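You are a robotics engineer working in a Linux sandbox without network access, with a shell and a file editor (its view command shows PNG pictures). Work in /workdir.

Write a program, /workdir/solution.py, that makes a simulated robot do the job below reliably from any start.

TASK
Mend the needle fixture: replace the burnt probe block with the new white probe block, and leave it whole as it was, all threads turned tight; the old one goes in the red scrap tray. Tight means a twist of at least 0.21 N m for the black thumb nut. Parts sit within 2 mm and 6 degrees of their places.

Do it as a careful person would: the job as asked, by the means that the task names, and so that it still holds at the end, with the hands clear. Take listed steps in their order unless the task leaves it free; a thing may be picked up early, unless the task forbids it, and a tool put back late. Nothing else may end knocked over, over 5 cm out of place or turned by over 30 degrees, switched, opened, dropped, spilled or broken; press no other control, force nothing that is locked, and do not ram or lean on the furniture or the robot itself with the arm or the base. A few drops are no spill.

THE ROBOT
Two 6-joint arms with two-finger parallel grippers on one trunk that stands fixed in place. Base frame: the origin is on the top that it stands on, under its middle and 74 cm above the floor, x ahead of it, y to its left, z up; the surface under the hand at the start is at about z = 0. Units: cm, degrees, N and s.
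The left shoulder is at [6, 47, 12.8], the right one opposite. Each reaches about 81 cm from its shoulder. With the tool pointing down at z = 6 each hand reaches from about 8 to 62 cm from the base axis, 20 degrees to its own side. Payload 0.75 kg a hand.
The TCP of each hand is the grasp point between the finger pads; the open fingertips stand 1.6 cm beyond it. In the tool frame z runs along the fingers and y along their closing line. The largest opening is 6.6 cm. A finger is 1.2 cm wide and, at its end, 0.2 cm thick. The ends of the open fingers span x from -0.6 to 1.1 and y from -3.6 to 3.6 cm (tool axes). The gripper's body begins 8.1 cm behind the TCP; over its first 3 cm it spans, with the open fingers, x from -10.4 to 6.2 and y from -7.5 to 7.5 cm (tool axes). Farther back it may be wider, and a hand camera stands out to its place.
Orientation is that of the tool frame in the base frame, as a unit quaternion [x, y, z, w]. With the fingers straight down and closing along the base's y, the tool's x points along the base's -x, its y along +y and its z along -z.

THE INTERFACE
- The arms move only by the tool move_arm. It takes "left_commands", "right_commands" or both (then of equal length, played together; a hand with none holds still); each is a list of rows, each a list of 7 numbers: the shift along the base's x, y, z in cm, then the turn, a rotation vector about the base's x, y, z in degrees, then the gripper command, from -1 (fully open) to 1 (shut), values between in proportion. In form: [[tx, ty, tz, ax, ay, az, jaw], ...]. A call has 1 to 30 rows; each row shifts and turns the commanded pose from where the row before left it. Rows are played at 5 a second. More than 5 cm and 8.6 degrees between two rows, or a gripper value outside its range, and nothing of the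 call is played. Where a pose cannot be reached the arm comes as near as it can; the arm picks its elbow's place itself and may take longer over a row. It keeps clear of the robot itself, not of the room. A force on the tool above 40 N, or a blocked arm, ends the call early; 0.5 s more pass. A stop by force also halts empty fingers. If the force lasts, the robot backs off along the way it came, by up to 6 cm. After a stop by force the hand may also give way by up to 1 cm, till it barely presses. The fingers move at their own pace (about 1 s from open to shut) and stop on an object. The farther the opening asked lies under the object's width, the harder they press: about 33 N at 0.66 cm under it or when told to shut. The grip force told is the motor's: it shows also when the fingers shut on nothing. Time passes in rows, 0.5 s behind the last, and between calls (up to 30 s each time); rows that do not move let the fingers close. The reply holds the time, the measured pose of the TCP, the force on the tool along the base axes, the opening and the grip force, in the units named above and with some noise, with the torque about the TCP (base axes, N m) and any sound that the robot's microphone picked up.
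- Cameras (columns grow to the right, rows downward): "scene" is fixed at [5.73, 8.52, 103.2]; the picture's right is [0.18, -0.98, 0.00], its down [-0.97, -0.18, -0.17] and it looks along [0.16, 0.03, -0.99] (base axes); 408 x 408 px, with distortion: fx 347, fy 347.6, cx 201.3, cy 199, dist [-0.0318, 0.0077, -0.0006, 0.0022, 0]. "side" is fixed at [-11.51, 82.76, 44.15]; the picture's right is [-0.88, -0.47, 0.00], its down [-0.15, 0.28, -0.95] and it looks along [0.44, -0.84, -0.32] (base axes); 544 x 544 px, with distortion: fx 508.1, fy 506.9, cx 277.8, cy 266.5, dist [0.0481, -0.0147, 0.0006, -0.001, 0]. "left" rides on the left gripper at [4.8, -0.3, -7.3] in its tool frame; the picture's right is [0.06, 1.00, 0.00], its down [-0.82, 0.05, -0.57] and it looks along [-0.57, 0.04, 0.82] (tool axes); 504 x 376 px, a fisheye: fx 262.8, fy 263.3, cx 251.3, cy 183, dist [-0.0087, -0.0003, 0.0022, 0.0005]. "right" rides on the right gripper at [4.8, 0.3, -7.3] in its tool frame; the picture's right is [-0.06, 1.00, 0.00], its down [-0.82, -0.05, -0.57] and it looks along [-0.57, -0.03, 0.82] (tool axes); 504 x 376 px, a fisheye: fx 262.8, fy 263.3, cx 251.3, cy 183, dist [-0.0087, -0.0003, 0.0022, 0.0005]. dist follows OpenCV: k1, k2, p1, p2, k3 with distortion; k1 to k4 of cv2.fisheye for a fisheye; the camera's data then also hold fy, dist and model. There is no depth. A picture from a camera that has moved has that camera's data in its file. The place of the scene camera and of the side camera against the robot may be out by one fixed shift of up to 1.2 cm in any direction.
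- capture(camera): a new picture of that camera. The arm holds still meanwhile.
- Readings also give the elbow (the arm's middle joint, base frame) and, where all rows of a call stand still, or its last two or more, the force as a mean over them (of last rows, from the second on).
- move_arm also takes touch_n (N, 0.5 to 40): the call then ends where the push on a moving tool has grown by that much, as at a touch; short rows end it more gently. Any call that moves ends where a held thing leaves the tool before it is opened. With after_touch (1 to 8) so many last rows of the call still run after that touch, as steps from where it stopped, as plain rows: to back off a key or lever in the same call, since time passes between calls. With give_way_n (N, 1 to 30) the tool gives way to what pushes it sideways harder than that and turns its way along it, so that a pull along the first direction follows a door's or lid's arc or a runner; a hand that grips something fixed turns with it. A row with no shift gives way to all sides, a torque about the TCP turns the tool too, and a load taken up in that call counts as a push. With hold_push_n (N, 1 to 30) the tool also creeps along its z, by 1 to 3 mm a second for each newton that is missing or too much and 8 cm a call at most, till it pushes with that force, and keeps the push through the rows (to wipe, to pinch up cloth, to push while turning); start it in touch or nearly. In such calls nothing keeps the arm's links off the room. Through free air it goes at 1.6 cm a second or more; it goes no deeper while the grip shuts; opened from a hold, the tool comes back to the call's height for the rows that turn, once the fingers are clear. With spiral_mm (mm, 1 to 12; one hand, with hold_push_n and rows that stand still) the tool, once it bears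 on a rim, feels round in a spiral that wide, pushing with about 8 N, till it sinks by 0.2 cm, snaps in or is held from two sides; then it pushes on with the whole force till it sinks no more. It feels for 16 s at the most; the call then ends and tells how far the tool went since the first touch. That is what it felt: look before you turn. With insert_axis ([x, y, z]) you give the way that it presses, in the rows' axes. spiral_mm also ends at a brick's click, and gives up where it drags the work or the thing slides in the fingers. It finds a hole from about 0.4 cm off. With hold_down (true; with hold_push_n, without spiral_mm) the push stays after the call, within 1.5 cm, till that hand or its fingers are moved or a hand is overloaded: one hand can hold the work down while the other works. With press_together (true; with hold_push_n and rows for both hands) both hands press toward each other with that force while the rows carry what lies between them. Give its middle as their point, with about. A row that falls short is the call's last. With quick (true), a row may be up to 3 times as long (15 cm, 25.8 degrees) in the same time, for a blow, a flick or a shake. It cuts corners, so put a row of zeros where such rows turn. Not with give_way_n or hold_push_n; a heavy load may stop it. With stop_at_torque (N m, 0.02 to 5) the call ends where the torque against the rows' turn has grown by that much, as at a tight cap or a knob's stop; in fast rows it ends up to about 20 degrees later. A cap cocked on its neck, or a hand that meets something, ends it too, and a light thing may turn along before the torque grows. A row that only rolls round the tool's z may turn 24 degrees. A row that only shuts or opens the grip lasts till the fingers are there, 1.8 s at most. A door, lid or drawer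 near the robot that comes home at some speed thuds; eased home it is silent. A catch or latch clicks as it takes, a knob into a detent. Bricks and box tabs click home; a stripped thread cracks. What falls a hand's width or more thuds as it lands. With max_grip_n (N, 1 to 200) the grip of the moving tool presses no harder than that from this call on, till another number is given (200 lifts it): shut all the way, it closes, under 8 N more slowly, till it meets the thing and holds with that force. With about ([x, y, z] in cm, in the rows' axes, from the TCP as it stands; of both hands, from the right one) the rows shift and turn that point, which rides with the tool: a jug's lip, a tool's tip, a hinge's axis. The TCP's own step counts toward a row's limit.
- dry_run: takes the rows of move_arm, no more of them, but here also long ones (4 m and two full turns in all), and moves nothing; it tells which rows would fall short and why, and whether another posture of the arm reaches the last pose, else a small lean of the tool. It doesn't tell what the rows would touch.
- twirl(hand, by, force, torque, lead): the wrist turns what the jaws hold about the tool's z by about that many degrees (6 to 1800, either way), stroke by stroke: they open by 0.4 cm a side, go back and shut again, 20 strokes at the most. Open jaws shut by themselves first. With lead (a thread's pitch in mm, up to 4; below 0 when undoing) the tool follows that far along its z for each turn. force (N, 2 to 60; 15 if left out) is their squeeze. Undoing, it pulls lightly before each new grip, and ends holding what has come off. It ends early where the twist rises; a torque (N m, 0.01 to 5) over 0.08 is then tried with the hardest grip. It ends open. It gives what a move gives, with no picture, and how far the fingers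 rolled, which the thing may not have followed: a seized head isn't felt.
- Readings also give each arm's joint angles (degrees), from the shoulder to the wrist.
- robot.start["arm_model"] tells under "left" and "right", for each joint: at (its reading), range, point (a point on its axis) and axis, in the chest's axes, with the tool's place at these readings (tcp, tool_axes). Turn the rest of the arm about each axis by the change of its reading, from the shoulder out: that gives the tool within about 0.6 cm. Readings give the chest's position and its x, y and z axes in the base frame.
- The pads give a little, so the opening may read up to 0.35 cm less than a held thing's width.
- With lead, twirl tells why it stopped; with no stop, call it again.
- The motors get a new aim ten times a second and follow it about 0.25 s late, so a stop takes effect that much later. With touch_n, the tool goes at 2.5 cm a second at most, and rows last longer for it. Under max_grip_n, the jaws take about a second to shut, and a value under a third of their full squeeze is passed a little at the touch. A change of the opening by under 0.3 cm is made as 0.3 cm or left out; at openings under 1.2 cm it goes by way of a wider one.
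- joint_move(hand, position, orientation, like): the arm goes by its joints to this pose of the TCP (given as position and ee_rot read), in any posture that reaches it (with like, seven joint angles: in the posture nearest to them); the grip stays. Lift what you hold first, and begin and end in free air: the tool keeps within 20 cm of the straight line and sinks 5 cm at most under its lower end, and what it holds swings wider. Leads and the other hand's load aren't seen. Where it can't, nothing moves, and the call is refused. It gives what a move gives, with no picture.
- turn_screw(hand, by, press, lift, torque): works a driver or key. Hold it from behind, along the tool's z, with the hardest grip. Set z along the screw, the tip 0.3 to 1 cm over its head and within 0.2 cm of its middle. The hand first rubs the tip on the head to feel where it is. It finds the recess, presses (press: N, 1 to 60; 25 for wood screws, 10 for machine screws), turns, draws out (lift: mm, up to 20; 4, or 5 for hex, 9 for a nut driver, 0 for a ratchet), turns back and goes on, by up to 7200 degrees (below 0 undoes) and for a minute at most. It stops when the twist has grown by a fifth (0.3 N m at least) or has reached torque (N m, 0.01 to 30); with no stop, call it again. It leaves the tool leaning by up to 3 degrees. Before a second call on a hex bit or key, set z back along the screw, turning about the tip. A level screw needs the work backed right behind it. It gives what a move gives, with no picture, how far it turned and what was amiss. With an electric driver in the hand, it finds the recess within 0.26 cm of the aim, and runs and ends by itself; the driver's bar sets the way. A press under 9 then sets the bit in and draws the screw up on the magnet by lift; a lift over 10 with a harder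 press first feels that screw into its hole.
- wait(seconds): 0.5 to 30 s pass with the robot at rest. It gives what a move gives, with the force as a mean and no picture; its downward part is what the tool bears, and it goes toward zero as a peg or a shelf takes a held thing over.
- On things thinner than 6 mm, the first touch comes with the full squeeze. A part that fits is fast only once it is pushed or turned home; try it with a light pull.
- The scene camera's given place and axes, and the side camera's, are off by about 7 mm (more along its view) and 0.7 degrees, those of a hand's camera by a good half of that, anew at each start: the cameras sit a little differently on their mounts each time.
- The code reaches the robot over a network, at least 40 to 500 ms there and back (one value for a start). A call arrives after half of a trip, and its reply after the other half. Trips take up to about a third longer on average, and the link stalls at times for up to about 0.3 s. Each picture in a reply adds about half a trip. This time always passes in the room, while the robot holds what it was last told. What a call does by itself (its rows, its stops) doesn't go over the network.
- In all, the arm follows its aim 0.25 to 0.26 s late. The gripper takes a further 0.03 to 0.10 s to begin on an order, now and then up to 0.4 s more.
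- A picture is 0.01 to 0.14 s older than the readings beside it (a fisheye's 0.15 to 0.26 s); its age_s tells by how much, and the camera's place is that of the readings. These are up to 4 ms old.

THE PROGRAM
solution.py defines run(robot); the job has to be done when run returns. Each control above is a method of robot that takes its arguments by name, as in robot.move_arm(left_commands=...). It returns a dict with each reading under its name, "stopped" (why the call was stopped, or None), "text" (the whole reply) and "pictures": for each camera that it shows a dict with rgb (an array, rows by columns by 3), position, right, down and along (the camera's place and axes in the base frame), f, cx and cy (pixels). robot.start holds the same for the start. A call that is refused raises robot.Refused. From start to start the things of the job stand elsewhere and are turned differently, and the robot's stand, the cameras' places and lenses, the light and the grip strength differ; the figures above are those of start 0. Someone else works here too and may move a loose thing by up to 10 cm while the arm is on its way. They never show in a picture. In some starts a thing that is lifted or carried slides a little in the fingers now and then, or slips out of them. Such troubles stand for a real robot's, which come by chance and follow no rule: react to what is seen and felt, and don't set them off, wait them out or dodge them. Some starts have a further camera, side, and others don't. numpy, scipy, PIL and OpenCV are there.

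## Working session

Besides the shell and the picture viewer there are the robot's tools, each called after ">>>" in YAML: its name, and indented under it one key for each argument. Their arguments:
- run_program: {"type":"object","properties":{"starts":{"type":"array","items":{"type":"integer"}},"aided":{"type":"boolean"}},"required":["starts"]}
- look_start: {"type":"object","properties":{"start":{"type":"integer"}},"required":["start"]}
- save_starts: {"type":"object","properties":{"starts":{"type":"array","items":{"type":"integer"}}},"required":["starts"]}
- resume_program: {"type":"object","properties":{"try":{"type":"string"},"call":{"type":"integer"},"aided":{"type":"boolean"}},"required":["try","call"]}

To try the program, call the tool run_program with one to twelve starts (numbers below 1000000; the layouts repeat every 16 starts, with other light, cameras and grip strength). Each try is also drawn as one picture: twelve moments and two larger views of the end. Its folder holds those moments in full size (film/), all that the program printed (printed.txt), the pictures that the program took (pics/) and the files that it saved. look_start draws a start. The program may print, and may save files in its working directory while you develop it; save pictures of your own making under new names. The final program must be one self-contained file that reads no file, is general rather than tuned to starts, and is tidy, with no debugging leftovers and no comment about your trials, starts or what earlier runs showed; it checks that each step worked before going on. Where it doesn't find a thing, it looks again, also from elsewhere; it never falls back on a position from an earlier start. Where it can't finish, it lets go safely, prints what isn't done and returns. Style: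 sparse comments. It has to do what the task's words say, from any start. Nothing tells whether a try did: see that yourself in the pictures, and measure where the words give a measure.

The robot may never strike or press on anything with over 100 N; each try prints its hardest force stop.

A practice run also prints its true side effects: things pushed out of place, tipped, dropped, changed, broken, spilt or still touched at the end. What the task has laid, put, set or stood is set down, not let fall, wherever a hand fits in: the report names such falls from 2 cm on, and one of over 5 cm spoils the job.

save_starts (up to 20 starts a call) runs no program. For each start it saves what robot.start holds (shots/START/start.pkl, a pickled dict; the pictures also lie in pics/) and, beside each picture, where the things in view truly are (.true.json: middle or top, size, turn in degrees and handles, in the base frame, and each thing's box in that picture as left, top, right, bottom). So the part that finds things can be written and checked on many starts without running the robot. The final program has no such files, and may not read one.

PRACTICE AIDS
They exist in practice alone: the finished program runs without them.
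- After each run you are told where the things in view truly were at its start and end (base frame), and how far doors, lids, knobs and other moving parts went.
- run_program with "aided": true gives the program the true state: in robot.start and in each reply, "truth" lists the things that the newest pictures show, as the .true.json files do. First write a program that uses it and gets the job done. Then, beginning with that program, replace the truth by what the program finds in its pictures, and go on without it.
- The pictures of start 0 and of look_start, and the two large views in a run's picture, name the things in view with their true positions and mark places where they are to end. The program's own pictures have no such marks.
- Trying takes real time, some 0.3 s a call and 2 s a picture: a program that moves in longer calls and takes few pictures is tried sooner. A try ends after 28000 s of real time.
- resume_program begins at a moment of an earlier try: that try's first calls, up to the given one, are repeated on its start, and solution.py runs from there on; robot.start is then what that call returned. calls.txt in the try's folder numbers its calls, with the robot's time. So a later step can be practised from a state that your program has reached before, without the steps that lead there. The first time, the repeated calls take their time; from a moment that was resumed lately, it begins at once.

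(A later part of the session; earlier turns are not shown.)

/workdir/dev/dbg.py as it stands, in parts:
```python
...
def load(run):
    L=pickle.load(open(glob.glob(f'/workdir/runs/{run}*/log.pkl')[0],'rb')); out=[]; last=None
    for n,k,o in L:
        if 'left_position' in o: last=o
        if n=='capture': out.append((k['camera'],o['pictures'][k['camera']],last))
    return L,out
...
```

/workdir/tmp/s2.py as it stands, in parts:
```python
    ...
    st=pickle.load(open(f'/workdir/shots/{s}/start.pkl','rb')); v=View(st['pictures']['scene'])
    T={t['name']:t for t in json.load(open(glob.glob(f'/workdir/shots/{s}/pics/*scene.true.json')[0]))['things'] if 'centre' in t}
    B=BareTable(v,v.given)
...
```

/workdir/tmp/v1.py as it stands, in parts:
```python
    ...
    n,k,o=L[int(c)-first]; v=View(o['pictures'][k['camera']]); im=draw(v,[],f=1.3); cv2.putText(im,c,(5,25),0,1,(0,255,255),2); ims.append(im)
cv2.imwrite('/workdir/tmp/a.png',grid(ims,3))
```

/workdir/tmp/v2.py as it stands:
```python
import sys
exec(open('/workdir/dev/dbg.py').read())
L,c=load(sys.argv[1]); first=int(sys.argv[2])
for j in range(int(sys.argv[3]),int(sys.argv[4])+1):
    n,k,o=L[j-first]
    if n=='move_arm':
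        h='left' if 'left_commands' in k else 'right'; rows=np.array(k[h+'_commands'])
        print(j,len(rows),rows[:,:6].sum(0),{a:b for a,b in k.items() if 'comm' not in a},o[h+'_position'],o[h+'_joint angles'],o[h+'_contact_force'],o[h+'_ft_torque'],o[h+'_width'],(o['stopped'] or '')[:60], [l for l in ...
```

View /workdir/runs/018_start2/film.png

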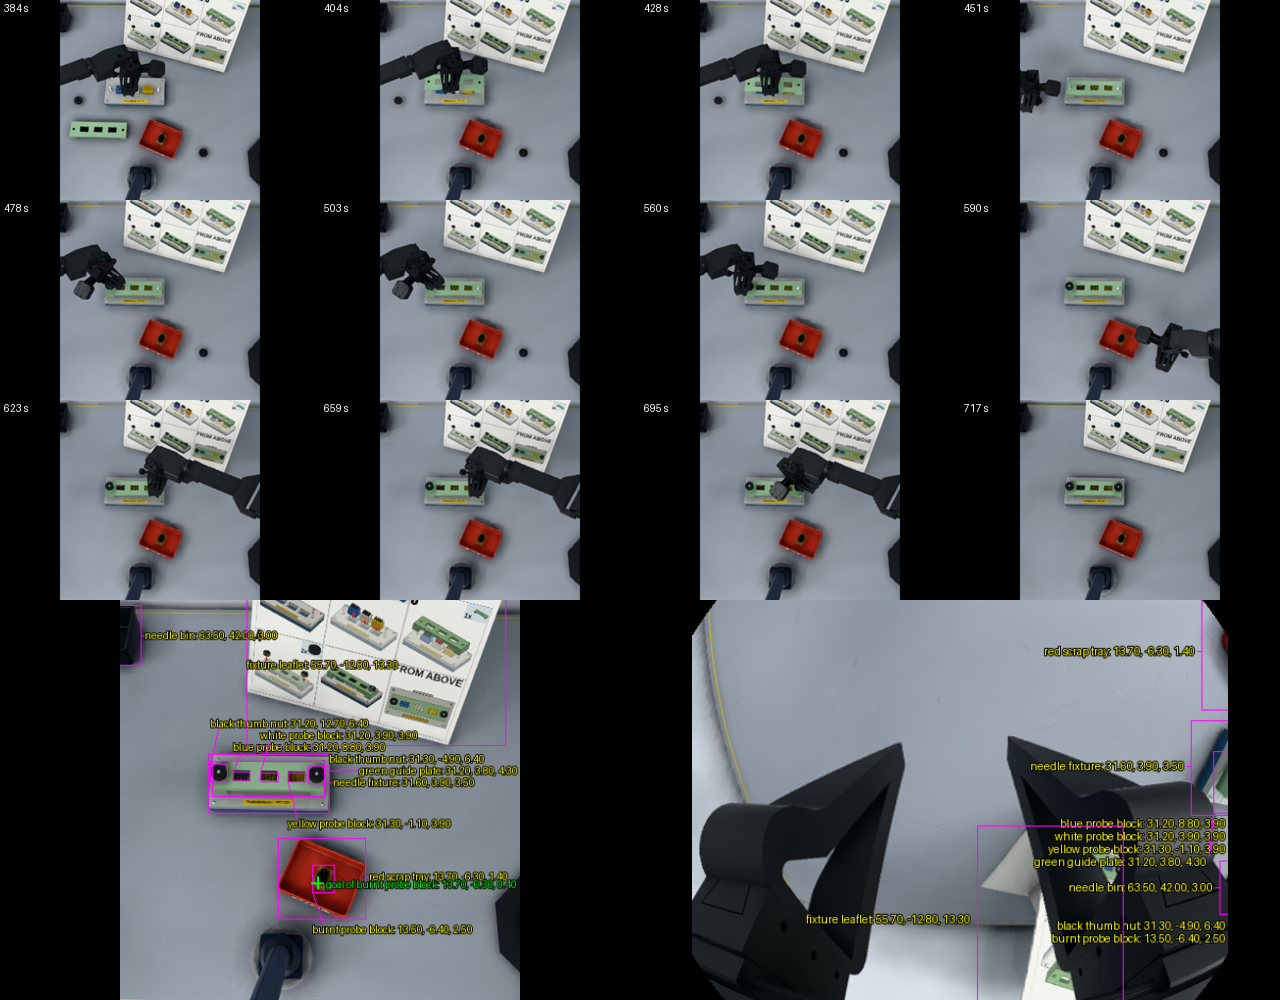

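```bash
cd /workdir; grep -B1 truth runs/018_start2/printed.txt | grep -v '^--' | sed -e "s/('white[^)]*), //; s/('yello[^)]*), //; s/, ('burnt[^)]*)//" | cut -c1-150 | paste - - | awk '{$1=$1};1'; python3 tmp/v2.py 018_start2 265 345 354;  python3 tmp/v2.py 018_start2 265 440 447; cat runs/018_start2/calls.txt | tail -3; python3 - <<'E'
import pickle
L=pickle.load(open('/workdir/runs/018_start2/log.pkl','rb'))
print([t for t in L[445-265][2]['truth']])
E
```

```text
[292 474] sink 0 0.35 [ 0.01 0.02 0.77 -0.14 -0.18 0.13] [-0.8 4.3 16.4] truth [('green', [31.3, 3.8, 4.3], -90.0, 0), ('black', [31.3, 12.6, 7.1], 161.0, 0), ('black', [9.3, -21.1, 0.8], -64.0, 0)]
[294 478] turned False [-1.7 0.7 16.3] 0.06 2.82 -158.18 truth [('green', [31.3, 3.8, 4.3], -90.0, 0), ('black', [31.3, 12.6, 7.0], -161.0, 0), ('black', [9.3, -21.1, 0.8], -64.0, 0)]
[301 490] turned False [ 3.2 -0.2 11.1] 0.04 2.88 -158.23 truth [('green', [31.3, 3.8, 4.3], -90.0, 0), ('black', [31.3, 12.6, 6.9], -120.0, 0), ('black', [9.3, -21.1, 0.8], -64.0, 0)]
[308 501] turned False [ 1.9 -4.1 7. ] 0.06 2.82 -158.10 truth [('green', [31.3, 3.8, 4.3], -90.0, 0), ('black', [31.3, 12.6, 6.8], -78.0, 0), ('black', [9.3, -21.1, 0.8], -64.0, 0)]
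[314 512] turned False [-1.2 1.9 10.9] 0.06 2.88 -158.21 truth [('green', [31.3, 3.8, 4.3], -90.0, 0), ('black', [31.3, 12.6, 6.7], -38.0, 0), ('black', [9.3, -21.1, 0.8], -64.0, 0)]
[322 526] turned False [ 4.7 -6.6 7.7] 0.05 2.82 -158.23 truth [('green', [31.3, 3.8, 4.3], -90.0, 0), ('black', [31.3, 12.7, 6.6], 7.0, 0), ('black', [9.3, -21.1, 0.8], -64.0, 0)]
[328 536] turned False [ 0.3 -1.4 9.7] 0.04 2.85 -158.32 truth [('green', [31.3, 3.8, 4.3], -90.0, 0), ('black', [31.3, 12.7, 6.5], 46.0, 0), ('black', [9.3, -21.1, 0.8], -64.0, 0)]
[351 569] turned False [ 8.9 -10.8 -2.1] 0.55 2.70 -156.92 truth [('green', [31.2, 3.8, 4.3], -90.0, 0), ('black', [31.2, 12.7, 6.4], 133.0, 0), ('black', [9.3, -21.1, 0.8], -64.0, 0)]
[390 619] sink 0 0.35 [-0.06 -0. 0.75 0.07 -0.28 0. ] [ 1.8 1.2 13.7] truth [('green', [31.2, 3.8, 4.3], -90.0, 0), ('black', [31.2, 12.7, 6.4], 133.0, 0), ('black', [31.3, -4.9, 7.1], 85.0, 0)]
[392 623] turned False [-3. -3. 6.6] 0.04 2.79 158.90 truth [('green', [31.2, 3.8, 4.3], -90.0, 0), ('black', [31.2, 12.7, 6.4], 133.0, 0), ('black', [31.3, -4.9, 7.0], 128.0, 0)]
[400 637] turned False [-0.3 0.1 10.4] 0.03 2.91 159.11 truth [('green', [31.2, 3.8, 4.3], -90.0, 0), ('black', [31.2, 12.7, 6.4], 133.0, 0), ('black', [31.3, -4.9, 6.9], 169.0, 0)]
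[406 648] turned False [1.9 4.1 5.3] 0.00 2.82 158.94 truth [('green', [31.2, 3.8, 4.3], -90.0, 0), ('black', [31.2, 12.7, 6.4], 133.0, 0), ('black', [31.3, -4.9, 6.8], -149.0, 0)]
[412 659] turned False [ 0.9 3.5 11.8] 0.01 2.85 159.14 truth [('green', [31.2, 3.8, 4.3], -90.0, 0), ('black', [31.2, 12.7, 6.4], 133.0, 0), ('black', [31.3, -4.9, 6.7], -108.0, 0)]
[418 670] turned False [0.1 0.8 5.7] 0.05 2.88 158.94 truth [('green', [31.2, 3.8, 4.3], -90.0, 0), ('black', [31.2, 12.7, 6.4], 133.0, 0), ('black', [31.3, -4.9, 6.6], -65.0, 0)]
[424 681] turned False [0.5 1.2 3.4] 0.03 2.82 158.97 truth [('green', [31.2, 3.8, 4.3], -90.0, 0), ('black', [31.2, 12.7, 6.4], 133.0, 0), ('black', [31.3, -4.9, 6.5], -24.0, 0)]
[444 710] turned False [-0.3 0.5 4.5] 0.41 2.85 137.65 truth [('green', [31.2, 3.8, 4.3], -90.0, 0), ('black', [31.2, 12.7, 6.4], 133.0, 0), ('black', [31.3, -4.9, 6.4], 60.0, 0)]
345 4 [  0.     0.     0.     0.71   1.07 -19.96] {'max_grip_n': 25} [31.82, 13.02, 7.44] [54.1, 20.4, 0.0, 92.1, -3.0, 70.5, -39.9] [-1.6, 2.1, -1.0] [-0.07, -0.33, 0.08] 2.91  []
346 4 [  0.     0.     0.     0.71   1.07 -19.96] {'max_grip_n': 25} [31.88, 12.97, 7.45] [54.3, 20.6, 0.0, 91.7, -3.4, 71.0, -59.8] [-0.6, 1.8, -0.2] [-0.11, -0.21, 0.07] 2.91  []
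347 4 [  0.     0.     0.     0.71   1.07 -19.96] {'max_grip_n': 25} [31.91, 12.94, 7.45] [54.5, 20.7, 0.0, 91.7, -3.9, 71.0, -79.2] [0.8, -0.5, 0.2] [0.11, 0.01, 0.06] 2.91  []
348 4 [  0.     0.     0.     0.71   1.07 -19.96] {'max_grip_n': 25} [31.91, 12.93, 7.45] [54.7, 20.7, 0.0, 91.7, -4.4, 70.9, -98.2] [2.4, -2.3, 1.9] [0.09, -0.01, 0.29] 2.91  []
349 4 [  0.     0.     0.     0.71   1.07 -19.96] {'max_grip_n': 25} [31.97, 12.89, 7.42] [54.7, 20.7, 0.0, 91.8, -4.6, 70.6, -117.7] [-1.0, 0.2, 3.1] [-0.1, -0.15, 0.29] 2.85  []
350 4 [  0.     0.     0.     0.71   1.07 -19.96] {'max_grip_n': 25} [32.27, 12.79, 7.39] [54.6, 20.7, 0.0, 91.8, -4.9, 69.8, -137.8] [4.9, -6.9, 6.4] [-0.02, 0.03, 0.24] 2.82  []
351 4 [  0.     0.     0.     0.71   1.07 -19.96] {'max_grip_n': 25} [32.43, 12.49, 7.38] [54.7, 20.6, 0.0, 91.9, -5.1, 68.7, -156.9] [8.9, -10.8, -2.1] [0.02, -0.19, 0.55] 2.7  []
353 2 [0. 0. 0. 0. 0. 0.] {} [32.08, 12.84, 7.24] [54.9, 20.6, 0.0, 92.3, -5.2, 69.5, -158.5] [2.6, -1.4, 0.3] [0.0, -0.02, -0.03] 4.09  []
354 4 [ 0.39 -0.08  4.51 -0.7  -1.22  1.16] {} [32.15, 12.94, 10.59] [55.0, 18.9, 0.0, 88.2, -5.4, 76.1, -158.6] [-0.4, 0.0, -2.9] [-0.08, -0.08, 0.01] 4.09  []
440 4 [  0.     0.     0.     0.34   0.32 -19.99] {'max_grip_n': 25} [31.1, -4.61, 7.72] [59.4, 30.1, 0.0, 75.6, -0.2, 73.9, 58.8] [-1.6, -1.5, 0.7] [-0.16, -0.09, 0.03] 2.88  []
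441 4 [  0.     0.     0.     0.34   0.32 -19.99] {'max_grip_n': 25} [31.11, -4.61, 7.72] [59.4, 30.1, 0.0, 75.5, 0.0, 73.9, 78.8] [0.9, 3.7, 4.4] [0.0, -0.1, 0.03] 2.88  []
442 4 [  0.     0.     0.     0.34   0.32 -19.99] {'max_grip_n': 25} [31.12, -4.6, 7.71] [59.3, 30.1, 0.0, 75.5, 0.1, 73.8, 98.3] [0.0, 1.1, -0.4] [0.18, -0.08, 0.15] 2.88  []
443 4 [  0.     0.     0.     0.34   0.32 -19.99] {'max_grip_n': 25} [31.13, -4.59, 7.71] [59.3, 30.1, 0.0, 75.5, 0.1, 73.8, 117.7] [-2.4, -2.2, -0.9] [0.08, -0.08, 0.27] 2.91  []
444 4 [  0.     0.     0.     0.34   0.32 -19.99] {'max_grip_n': 25} [31.15, -4.67, 7.73] [59.3, 30.1, 0.0, 75.5, -0.1, 74.0, 137.7] [-0.3, 0.5, 4.5] [-0.03, 0.1, 0.41] 2.85  []
446 2 [0. 0. 0. 0. 0. 0.] {} [31.19, -4.7, 7.61] [59.2, 30.1, 0.0, 75.7, 0.1, 73.7, 139.3] [0.4, -0.6, 1.6] [-0.05, 0.08, -0.01] 4.03  []
447 4 [ 0.1   0.16  5.27  1.97 -1.09  0.35] {} [31.19, -4.67, 10.78] [59.2, 28.8, 0.0, 71.6, 0.2, 79.3, 139.3] [0.9, -0.2, -2.4] [0.1, -0.04, 0.01] 4.03  []
447 713.1 s move_arm
448 713.2 s capture
449 717.5 s move_arm
[{'name': 'needle fixture', 'centre': [31.6, 3.9, 3.5], 'size': [22.0, 11.1, 7.0], 'yaw': -90.0, 'tilt': 0, 'foot_top_z': [0.0, 7.0]}, {'name': 'blue probe block', 'centre': [31.2, 8.8, 3.9], 'size': [3.6, 2.6, 4.1], 'yaw': -90.0, 'tilt': 0, 'foot_top_z': [1.8, 5.9]}, {'name': 'white probe block', 'centre': [31.2, 3.9, 3.9], 'size': [3.6, 2.6, 4.1], 'yaw': 90.0, 'tilt': 0, 'foot_top_z': [1.8, 5.9]}, {'name': 'yellow probe block', 'centre': [31.3, -1.1, 3.9], 'size': [3.6, 2.6, 4.1], 'yaw': -90.0, 'tilt': 0, 'foot_top_z': [1.8, 5.9]}, {'name': 'green guide plate', 'centre': [31.2, 3.8, 4.3], 'size': [20.0, 5.4, 2.6], 'yaw': -90.0, 'tilt': 0, 'foot_top_z': [3.0, 5.6]}, {'name': 'black thumb nut', 'centre': [31.2, 12.7, 6.4], 'size':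 [3.0, 3.0, 1.6], 'yaw': 133.0, 'tilt': 0, 'foot_top_z': [5.6, 7.2]}, {'name': 'black thumb nut', 'centre': [31.3, -4.9, 6.4], 'size': [3.0, 3.0, 1.6], 'yaw': 60.0, 'tilt': 0, 'foot_top_z': [5.6, 7.2]}, {'name': 'burnt probe block', 'centre': [13.5, -6.4, 2.5], 'size': [3.6, 2.6, 4.1], 'yaw': -23.0, 'tilt': 0, 'foot_top_z': [0.4, 4.5]}, {'name': 'red scrap tray', 'top': [13.7, -6.3, 0.4], 'size': [12.0, 9.0], 'yaw': -112.0}, {'name': 'red scrap tray', 'centre': [13.7, -6.3, 1.4], 'size': [13.0, 10.0, 2.8], 'yaw': -112.0, 'tilt': 0, 'foot_top_z': [0.0, 2.8]}, {'name': 'fixture leaflet', 'centre': [55.7, -12.8, 13.3], 'size': [42.0, 19.3, 26.5], 'yaw': -106.0, 'tilt': 0, 'foot_top_z': [0.0, 26.5]}, {'name': 'needle bin', 'centre': [63.5, 42.0, 3.0], 'size': [15.0, 11.0, 6.0], 'yaw': -90.0, 'tilt': 0, 'foot_top_z': [0.0, 6.0]}]
```

```bash
cd /workdir; cat > solution.py <<'E'
import numpy as np
def run(robot):
    hand='left'; ax=np.array([0.71,1.07,-19.96])/20
    def go(a,n,**k):
        o=robot.move_arm(**{hand+'_commands':[[0,0,0,0,0,0,1]]+[[0,0,0,*map(float,ax*a/n),1]]*n},max_grip_n=200,**k)
        t=robot.capture(camera=hand)['truth']
        print(o[hand+'_joint angles'][-1],o[hand+'_ft_torque'],o[hand+'_contact_force'],o[hand+'_width'],o[hand+'_gripper_force'],o[hand+'_position'],[(x['centre'],x['yaw']) for x in t if x['name'] in('black thumb nut','needle fixture') and x['centre'][2]>3],(o['stopped'] or '')[:150],[l for l in o['text'].split('\n') if 'sound' in l or 'heard' in l or 'crack' in l])
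    go(150,8)
    go(150,15,stop_at_torque=0.12)
    for i in range(12): go(6,2)
E
```

```text
(no output)
```

>>> resume_program:
  try: "018_start2"
  call: 335
  aided: true

```text
start 2: the program ran to its end; ended at 568 s after 28 calls; force stops 0; side effects: nf nut is still touched; picture: runs/019_start2/film.png
truly, at the start (base frame, cm): needle fixture middle [31.6, 3.8, 3.5], turned -90.0 degrees; blue probe block middle [31.3, 8.8, 3.9], turned -90.0 degrees; white probe block middle [24.2, -23.4, 2.1], turned 140.0 degrees; yellow probe block middle [31.3, -1.2, 3.9], turned -90.0 degrees; green guide plate middle [31.3, 3.8, 4.3], turned -90.0 degrees; black thumb nut middle [31.3, 12.6, 6.4], turned -90.0 degrees; black thumb nut middle [31.3, -5.0, 6.4], turned -90.0 degrees; burnt probe block middle [31.3, 3.8, 3.9], turned -90.0 degrees; red scrap tray top [13.7, -6.3, 0.4], turned -112.0 degrees; fixture leaflet middle [55.7, -12.8, 13.3], turned -106.0 degrees; red scrap tray middle [13.7, -6.3, 1.4], turned -112.0 degrees
truly, at the end (base frame, cm): needle fixture middle [31.5, 4.0, 3.5], turned -90.0 degrees; blue probe block middle [31.1, 9.0, 3.9], turned -90.0 degrees; white probe block middle [31.1, 4.0, 3.9], turned 91.0 degrees; yellow probe block middle [31.2, -1.0, 3.9], turned -90.0 degrees; green guide plate middle [31.2, 3.9, 4.3], turned -90.0 degrees; black thumb nut middle [31.1, 12.8, 6.4], turned 126.0 degrees; black thumb nut middle [9.3, -21.1, 0.8], turned -64.0 degrees; burnt probe block middle [13.5, -6.4, 2.5], turned -23.0 degrees; red scrap tray top [13.7, -6.3, 0.4], turned -112.0 degrees; red scrap tray middle [13.7, -6.3, 1.4], turned -112.0 degrees; fixture leaflet middle [55.7, -12.8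, 13.3], turned -106.0 degrees; needle bin middle [63.5, 42.0, 3.0], turned -90.0 degrees
9.5 [0.28, -0.41, 0.06] [-2.9, 1.9, 0.2] 2.88 32.0 [31.73, 12.98, 7.45] [([31.6, 3.9, 3.5], -90.0), ([31.3, 12.7, 6.4], -104.0)]  []
-96.7 [-0.43, -0.08, -0.2] [-0.6, 2.3, 3.2] 2.88 32.3 [31.92, 12.92, 7.46] [([31.6, 3.9, 3.5], -90.0), ([31.3, 12.6, 6.4], 149.0)] stopped in row 14 (left hand): the torque grew by the amount asked; the commanded pose is now the measured one []
-100.2 [0.18, 0.0, 0.33] [1.0, -3.1, 0.2] 2.88 31.5 [31.92, 12.92, 7.45] [([31.6, 3.9, 3.5], -90.0), ([31.3, 12.7, 6.4], 145.0)]  []
-105.8 [0.1, -0.02, 0.4] [0.4, -2.1, 3.7] 2.88 31.2 [31.93, 12.92, 7.45] [([31.6, 3.9, 3.5], -90.0), ([31.3, 12.7, 6.4], 140.0)]  []
-112.2 [0.0, 0.02, 0.2] [2.6, -1.2, 0.3] 2.88 31.7 [31.99, 12.94, 7.47] [([31.6, 3.9, 3.5], -90.0), ([31.3, 12.7, 6.4], 138.0)]  []
-117.9 [-0.21, -0.22, 0.32] [0.5, 0.0, -2.3] 2.82 32.1 [32.06, 12.92, 7.44] [([31.6, 3.9, 3.5], -90.0), ([31.3, 12.7, 6.4], 138.0)]  []
-123.6 [-0.12, -0.09, 0.41] [0.3, 0.2, -0.4] 2.82 31.5 [32.0, 12.9, 7.44] [([31.6, 3.9, 3.5], -90.0), ([31.3, 12.7, 6.4], 138.0)]  []
-129.3 [-0.1, -0.02, 0.51] [1.2, -2.6, 0.0] 2.82 32.6 [32.01, 12.89, 7.44] [([31.6, 3.9, 3.5], -90.0), ([31.3, 12.7, 6.4], 135.0)]  []
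-134.9 [-0.03, 0.04, 0.53] [1.7, -3.5, -1.9] 2.82 31.7 [32.03, 12.88, 7.44] [([31.6, 3.9, 3.5], -90.0), ([31.3, 12.7, 6.4], 132.0)]  []
-141.0 [0.07, 0.01, 0.58] [5.3, -5.6, -3.6] 2.85 32.1 [32.11, 12.82, 7.44] [([31.6, 3.9, 3.5], -90.0), ([31.3, 12.7, 6.4], 131.0)]  []
-147.3 [0.1, 0.02, 0.41] [5.8, -7.7, -2.2] 2.79 31.8 [32.21, 12.76, 7.44] [([31.6, 3.9, 3.5], -90.0), ([31.2, 12.7, 6.4], 130.0)]  []
-153.1 [-0.02, -0.13, 0.49] [6.0, -8.1, -3.0] 2.76 32.0 [32.24, 12.66, 7.41] [([31.6, 3.9, 3.5], -90.0), ([31.2, 12.7, 6.4], 129.0)]  []
-158.9 [0.1, -0.05, 0.33] [6.1, -8.1, -1.6] 2.73 32.1 [32.27, 12.61, 7.41] [([31.5, 4.0, 3.5], -90.0), ([31.1, 12.8, 6.4], 129.0)]  []
-164.0 [0.17, -0.1, 0.72] [7.4, -10.3, 2.1] 2.7 32.0 [32.21, 12.56, 7.41] [([31.5, 4.0, 3.5], -90.0), ([31.1, 12.8, 6.4], 126.0)]  []
```

```bash
cd /workdir; cat runs/019_start2/printed.txt | cut -c1-330
```

```text
9.5 [0.28, -0.41, 0.06] [-2.9, 1.9, 0.2] 2.88 32.0 [31.73, 12.98, 7.45] [([31.6, 3.9, 3.5], -90.0), ([31.3, 12.7, 6.4], -104.0)]  []
-96.7 [-0.43, -0.08, -0.2] [-0.6, 2.3, 3.2] 2.88 32.3 [31.92, 12.92, 7.46] [([31.6, 3.9, 3.5], -90.0), ([31.3, 12.6, 6.4], 149.0)] stopped in row 14 (left hand): the torque grew by the amount asked; the commanded pose is now the measured one []
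-100.2 [0.18, 0.0, 0.33] [1.0, -3.1, 0.2] 2.88 31.5 [31.92, 12.92, 7.45] [([31.6, 3.9, 3.5], -90.0), ([31.3, 12.7, 6.4], 145.0)]  []
-105.8 [0.1, -0.02, 0.4] [0.4, -2.1, 3.7] 2.88 31.2 [31.93, 12.92, 7.45] [([31.6, 3.9, 3.5], -90.0), ([31.3, 12.7, 6.4], 140.0)]  []
-112.2 [0.0, 0.02, 0.2] [2.6, -1.2, 0.3] 2.88 31.7 [31.99, 12.94, 7.47] [([31.6, 3.9, 3.5], -90.0), ([31.3, 12.7, 6.4], 138.0)]  []
-117.9 [-0.21, -0.22, 0.32] [0.5, 0.0, -2.3] 2.82 32.1 [32.06, 12.92, 7.44] [([31.6, 3.9, 3.5], -90.0), ([31.3, 12.7, 6.4], 138.0)]  []
-123.6 [-0.12, -0.09, 0.41] [0.3, 0.2, -0.4] 2.82 31.5 [32.0, 12.9, 7.44] [([31.6, 3.9, 3.5], -90.0), ([31.3, 12.7, 6.4], 138.0)]  []
-129.3 [-0.1, -0.02, 0.51] [1.2, -2.6, 0.0] 2.82 32.6 [32.01, 12.89, 7.44] [([31.6, 3.9, 3.5], -90.0), ([31.3, 12.7, 6.4], 135.0)]  []
-134.9 [-0.03, 0.04, 0.53] [1.7, -3.5, -1.9] 2.82 31.7 [32.03, 12.88, 7.44] [([31.6, 3.9, 3.5], -90.0), ([31.3, 12.7, 6.4], 132.0)]  []
-141.0 [0.07, 0.01, 0.58] [5.3, -5.6, -3.6] 2.85 32.1 [32.11, 12.82, 7.44] [([31.6, 3.9, 3.5], -90.0), ([31.3, 12.7, 6.4], 131.0)]  []
-147.3 [0.1, 0.02, 0.41] [5.8, -7.7, -2.2] 2.79 31.8 [32.21, 12.76, 7.44] [([31.6, 3.9, 3.5], -90.0), ([31.2, 12.7, 6.4], 130.0)]  []
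-153.1 [-0.02, -0.13, 0.49] [6.0, -8.1, -3.0] 2.76 32.0 [32.24, 12.66, 7.41] [([31.6, 3.9, 3.5], -90.0), ([31.2, 12.7, 6.4], 129.0)]  []
-158.9 [0.1, -0.05, 0.33] [6.1, -8.1, -1.6] 2.73 32.1 [32.27, 12.61, 7.41] [([31.5, 4.0, 3.5], -90.0), ([31.1, 12.8, 6.4], 129.0)]  []
-164.0 [0.17, -0.1, 0.72] [7.4, -10.3, 2.1] 2.7 32.0 [32.21, 12.56, 7.41] [([31.5, 4.0, 3.5], -90.0), ([31.1, 12.8, 6.4], 126.0)]  []
```

```bash
cd /workdir; ls pics tmp | head -60; ls runs; python3 - <<'E'
import cv2
im=cv2.imread('/workdir/runs/018_start2/film/'+sorted(__import__('os').listdir('/workdir/runs/018_start2/film'))[3]); print(im.shape, sorted(__import__('os').listdir('/workdir/runs/018_start2/film')))
E
```

```text
pics:

tmp:
S15.pkl
a.png
b.png
fr.pkl
h1.py
h2.py
h3.py
l.py
obs.pkl
right0.png
s1.py
s2.py
scenes0.png
scenes1.png
scenes2.png
scenes3.png
side0.png
v1.py
v2.py
v3.py
v4.py
v5.py
v6.py
v7.py
002_start2
003_start0
003_start13
003_start2
003_start5
006_start2
007_start2
008_start2
009_start13
009_start2
009_start5
009_start7
010_start2
011_start2
012_start2
013_start2
014_start2
015_start0
015_start2
016_start2
017_start2
018_start2
019_start2
(400, 640, 3) ['00_384s.png', '01_404s.png', '02_428s.png', '03_451s.png', '04_478s.png', '05_503s.png', '06_560s.png', '07_590s.png', '08_623s.png', '09_659s.png', '10_695s.png', '11_717s.png']
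```

```bash
cd /workdir; cat tmp/l.py; python3 - <<'E'
import cv2,glob,json,pickle,numpy as np
# largest leaflet views
best=[]
for f in glob.glob('/workdir/shots/*/pics/*.true.json'):
    d=json.load(open(f)); items=d if isinstance(d,list) else d.get('things',d.get('truth',[]))
    for t in items:
        if 'leaflet' in t['name'] and 'box' in t:
            b=t['box']; 
            best.append(((b[2]-b[0])*(b[3]-b[1]),f,b))
best.sort(reverse=True); print([b for b in best if 'scene' in b[1]][:4]); print([b for b in best if 'side' in b[1]][:4])
ims=[]
for a,f,b in [b for b in best if 'scene' in b[1]][:1]+[b for b in best if 'side' in b[1]][:1]:
    im=cv2.imread(f.replace('.true.json','.png')); c=im[max(0,int(b[1])):int(b[3]),max(0,int(b[0])):int(b[2])]; s=900/max(c.shape); c=cv2.resize(c,None,fx=s,fy=s,interpolation=cv2.INTER_LANCZOS4); ims.append(cv2.copyMakeBorder(c,0,902-c.shape[0],0,0,0))
cv2.imwrite('/workdir/tmp/a.png',np.hstack(ims))
E
```

```text
import pickle,glob,re,collections
seen=collections.Counter()
for f in sorted(glob.glob('runs/*/log.pkl')):
    try: L=pickle.load(open(f,'rb'))
    except Exception as e: print(f,e); continue
    for n,k,o in L:
        t=' | '.join(l for l in o.get('text','').split('\n') if not l.startswith(('left_', 'right_', 'chest', 'time_s', 'left joints', 'right joints')))
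        key=(n,re.sub(r'[-\d.]+','#',str(o.get('stopped'))),re.sub(r'[-\d.]+','#',t)[:700])
        if n in('move_arm','twirl','wait') and key not in seen: print(f[5:16],n,repr(o.get('stopped')),'::',t[:700])
        seen[key]+=1
L=pickle.load(open('runs/014_start2/log.pkl','rb'))
for i,(n,k,o) in enumerate(L):
    if n=='move_arm' and 'right_commands' in k: 
        import numpy as np; print(i,np.sum(k['right_commands'],0)[:6].round(1),o['right_position'],o['right_joint angles'],'OUT' if 'reach' in o['text'] else '')
print(L[0][2].get('arm_model',{}).get('left',{}).get('range'))
import numpy as np
st=pickle.load(open('shots/2/start.pkl','rb')); print(st['arm_model']['left']['range'],st['arm_model']['left']['point'],st['arm_model']['right']['point'])
[(47025, '/workdir/shots/52/pics/000_scene.true.json', [-9, 8, 216, 217]), (44310, '/workdir/shots/42/pics/000_scene.true.json', [-10, 17, 201, 227]), (43904, '/workdir/shots/50/pics/000_scene.true.json', [189, -13, 413, 183]), (43423, '/workdir/shots/21/pics/000_scene.true.json', [-9, -7, 164, 244])]
[(84640, '/workdir/shots/27/pics/000_side.true.json', [-5, 180, 225, 548]), (84525, '/workdir/shots/40/pics/000_side.true.json', [314, 33, 559, 378]), (84064, '/workdir/shots/9/pics/000_side.true.json', [275, 31, 559, 327]), (80006, '/workdir/shots/11/pics/000_side.true.json', [-5, 181, 213, 548])]
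```

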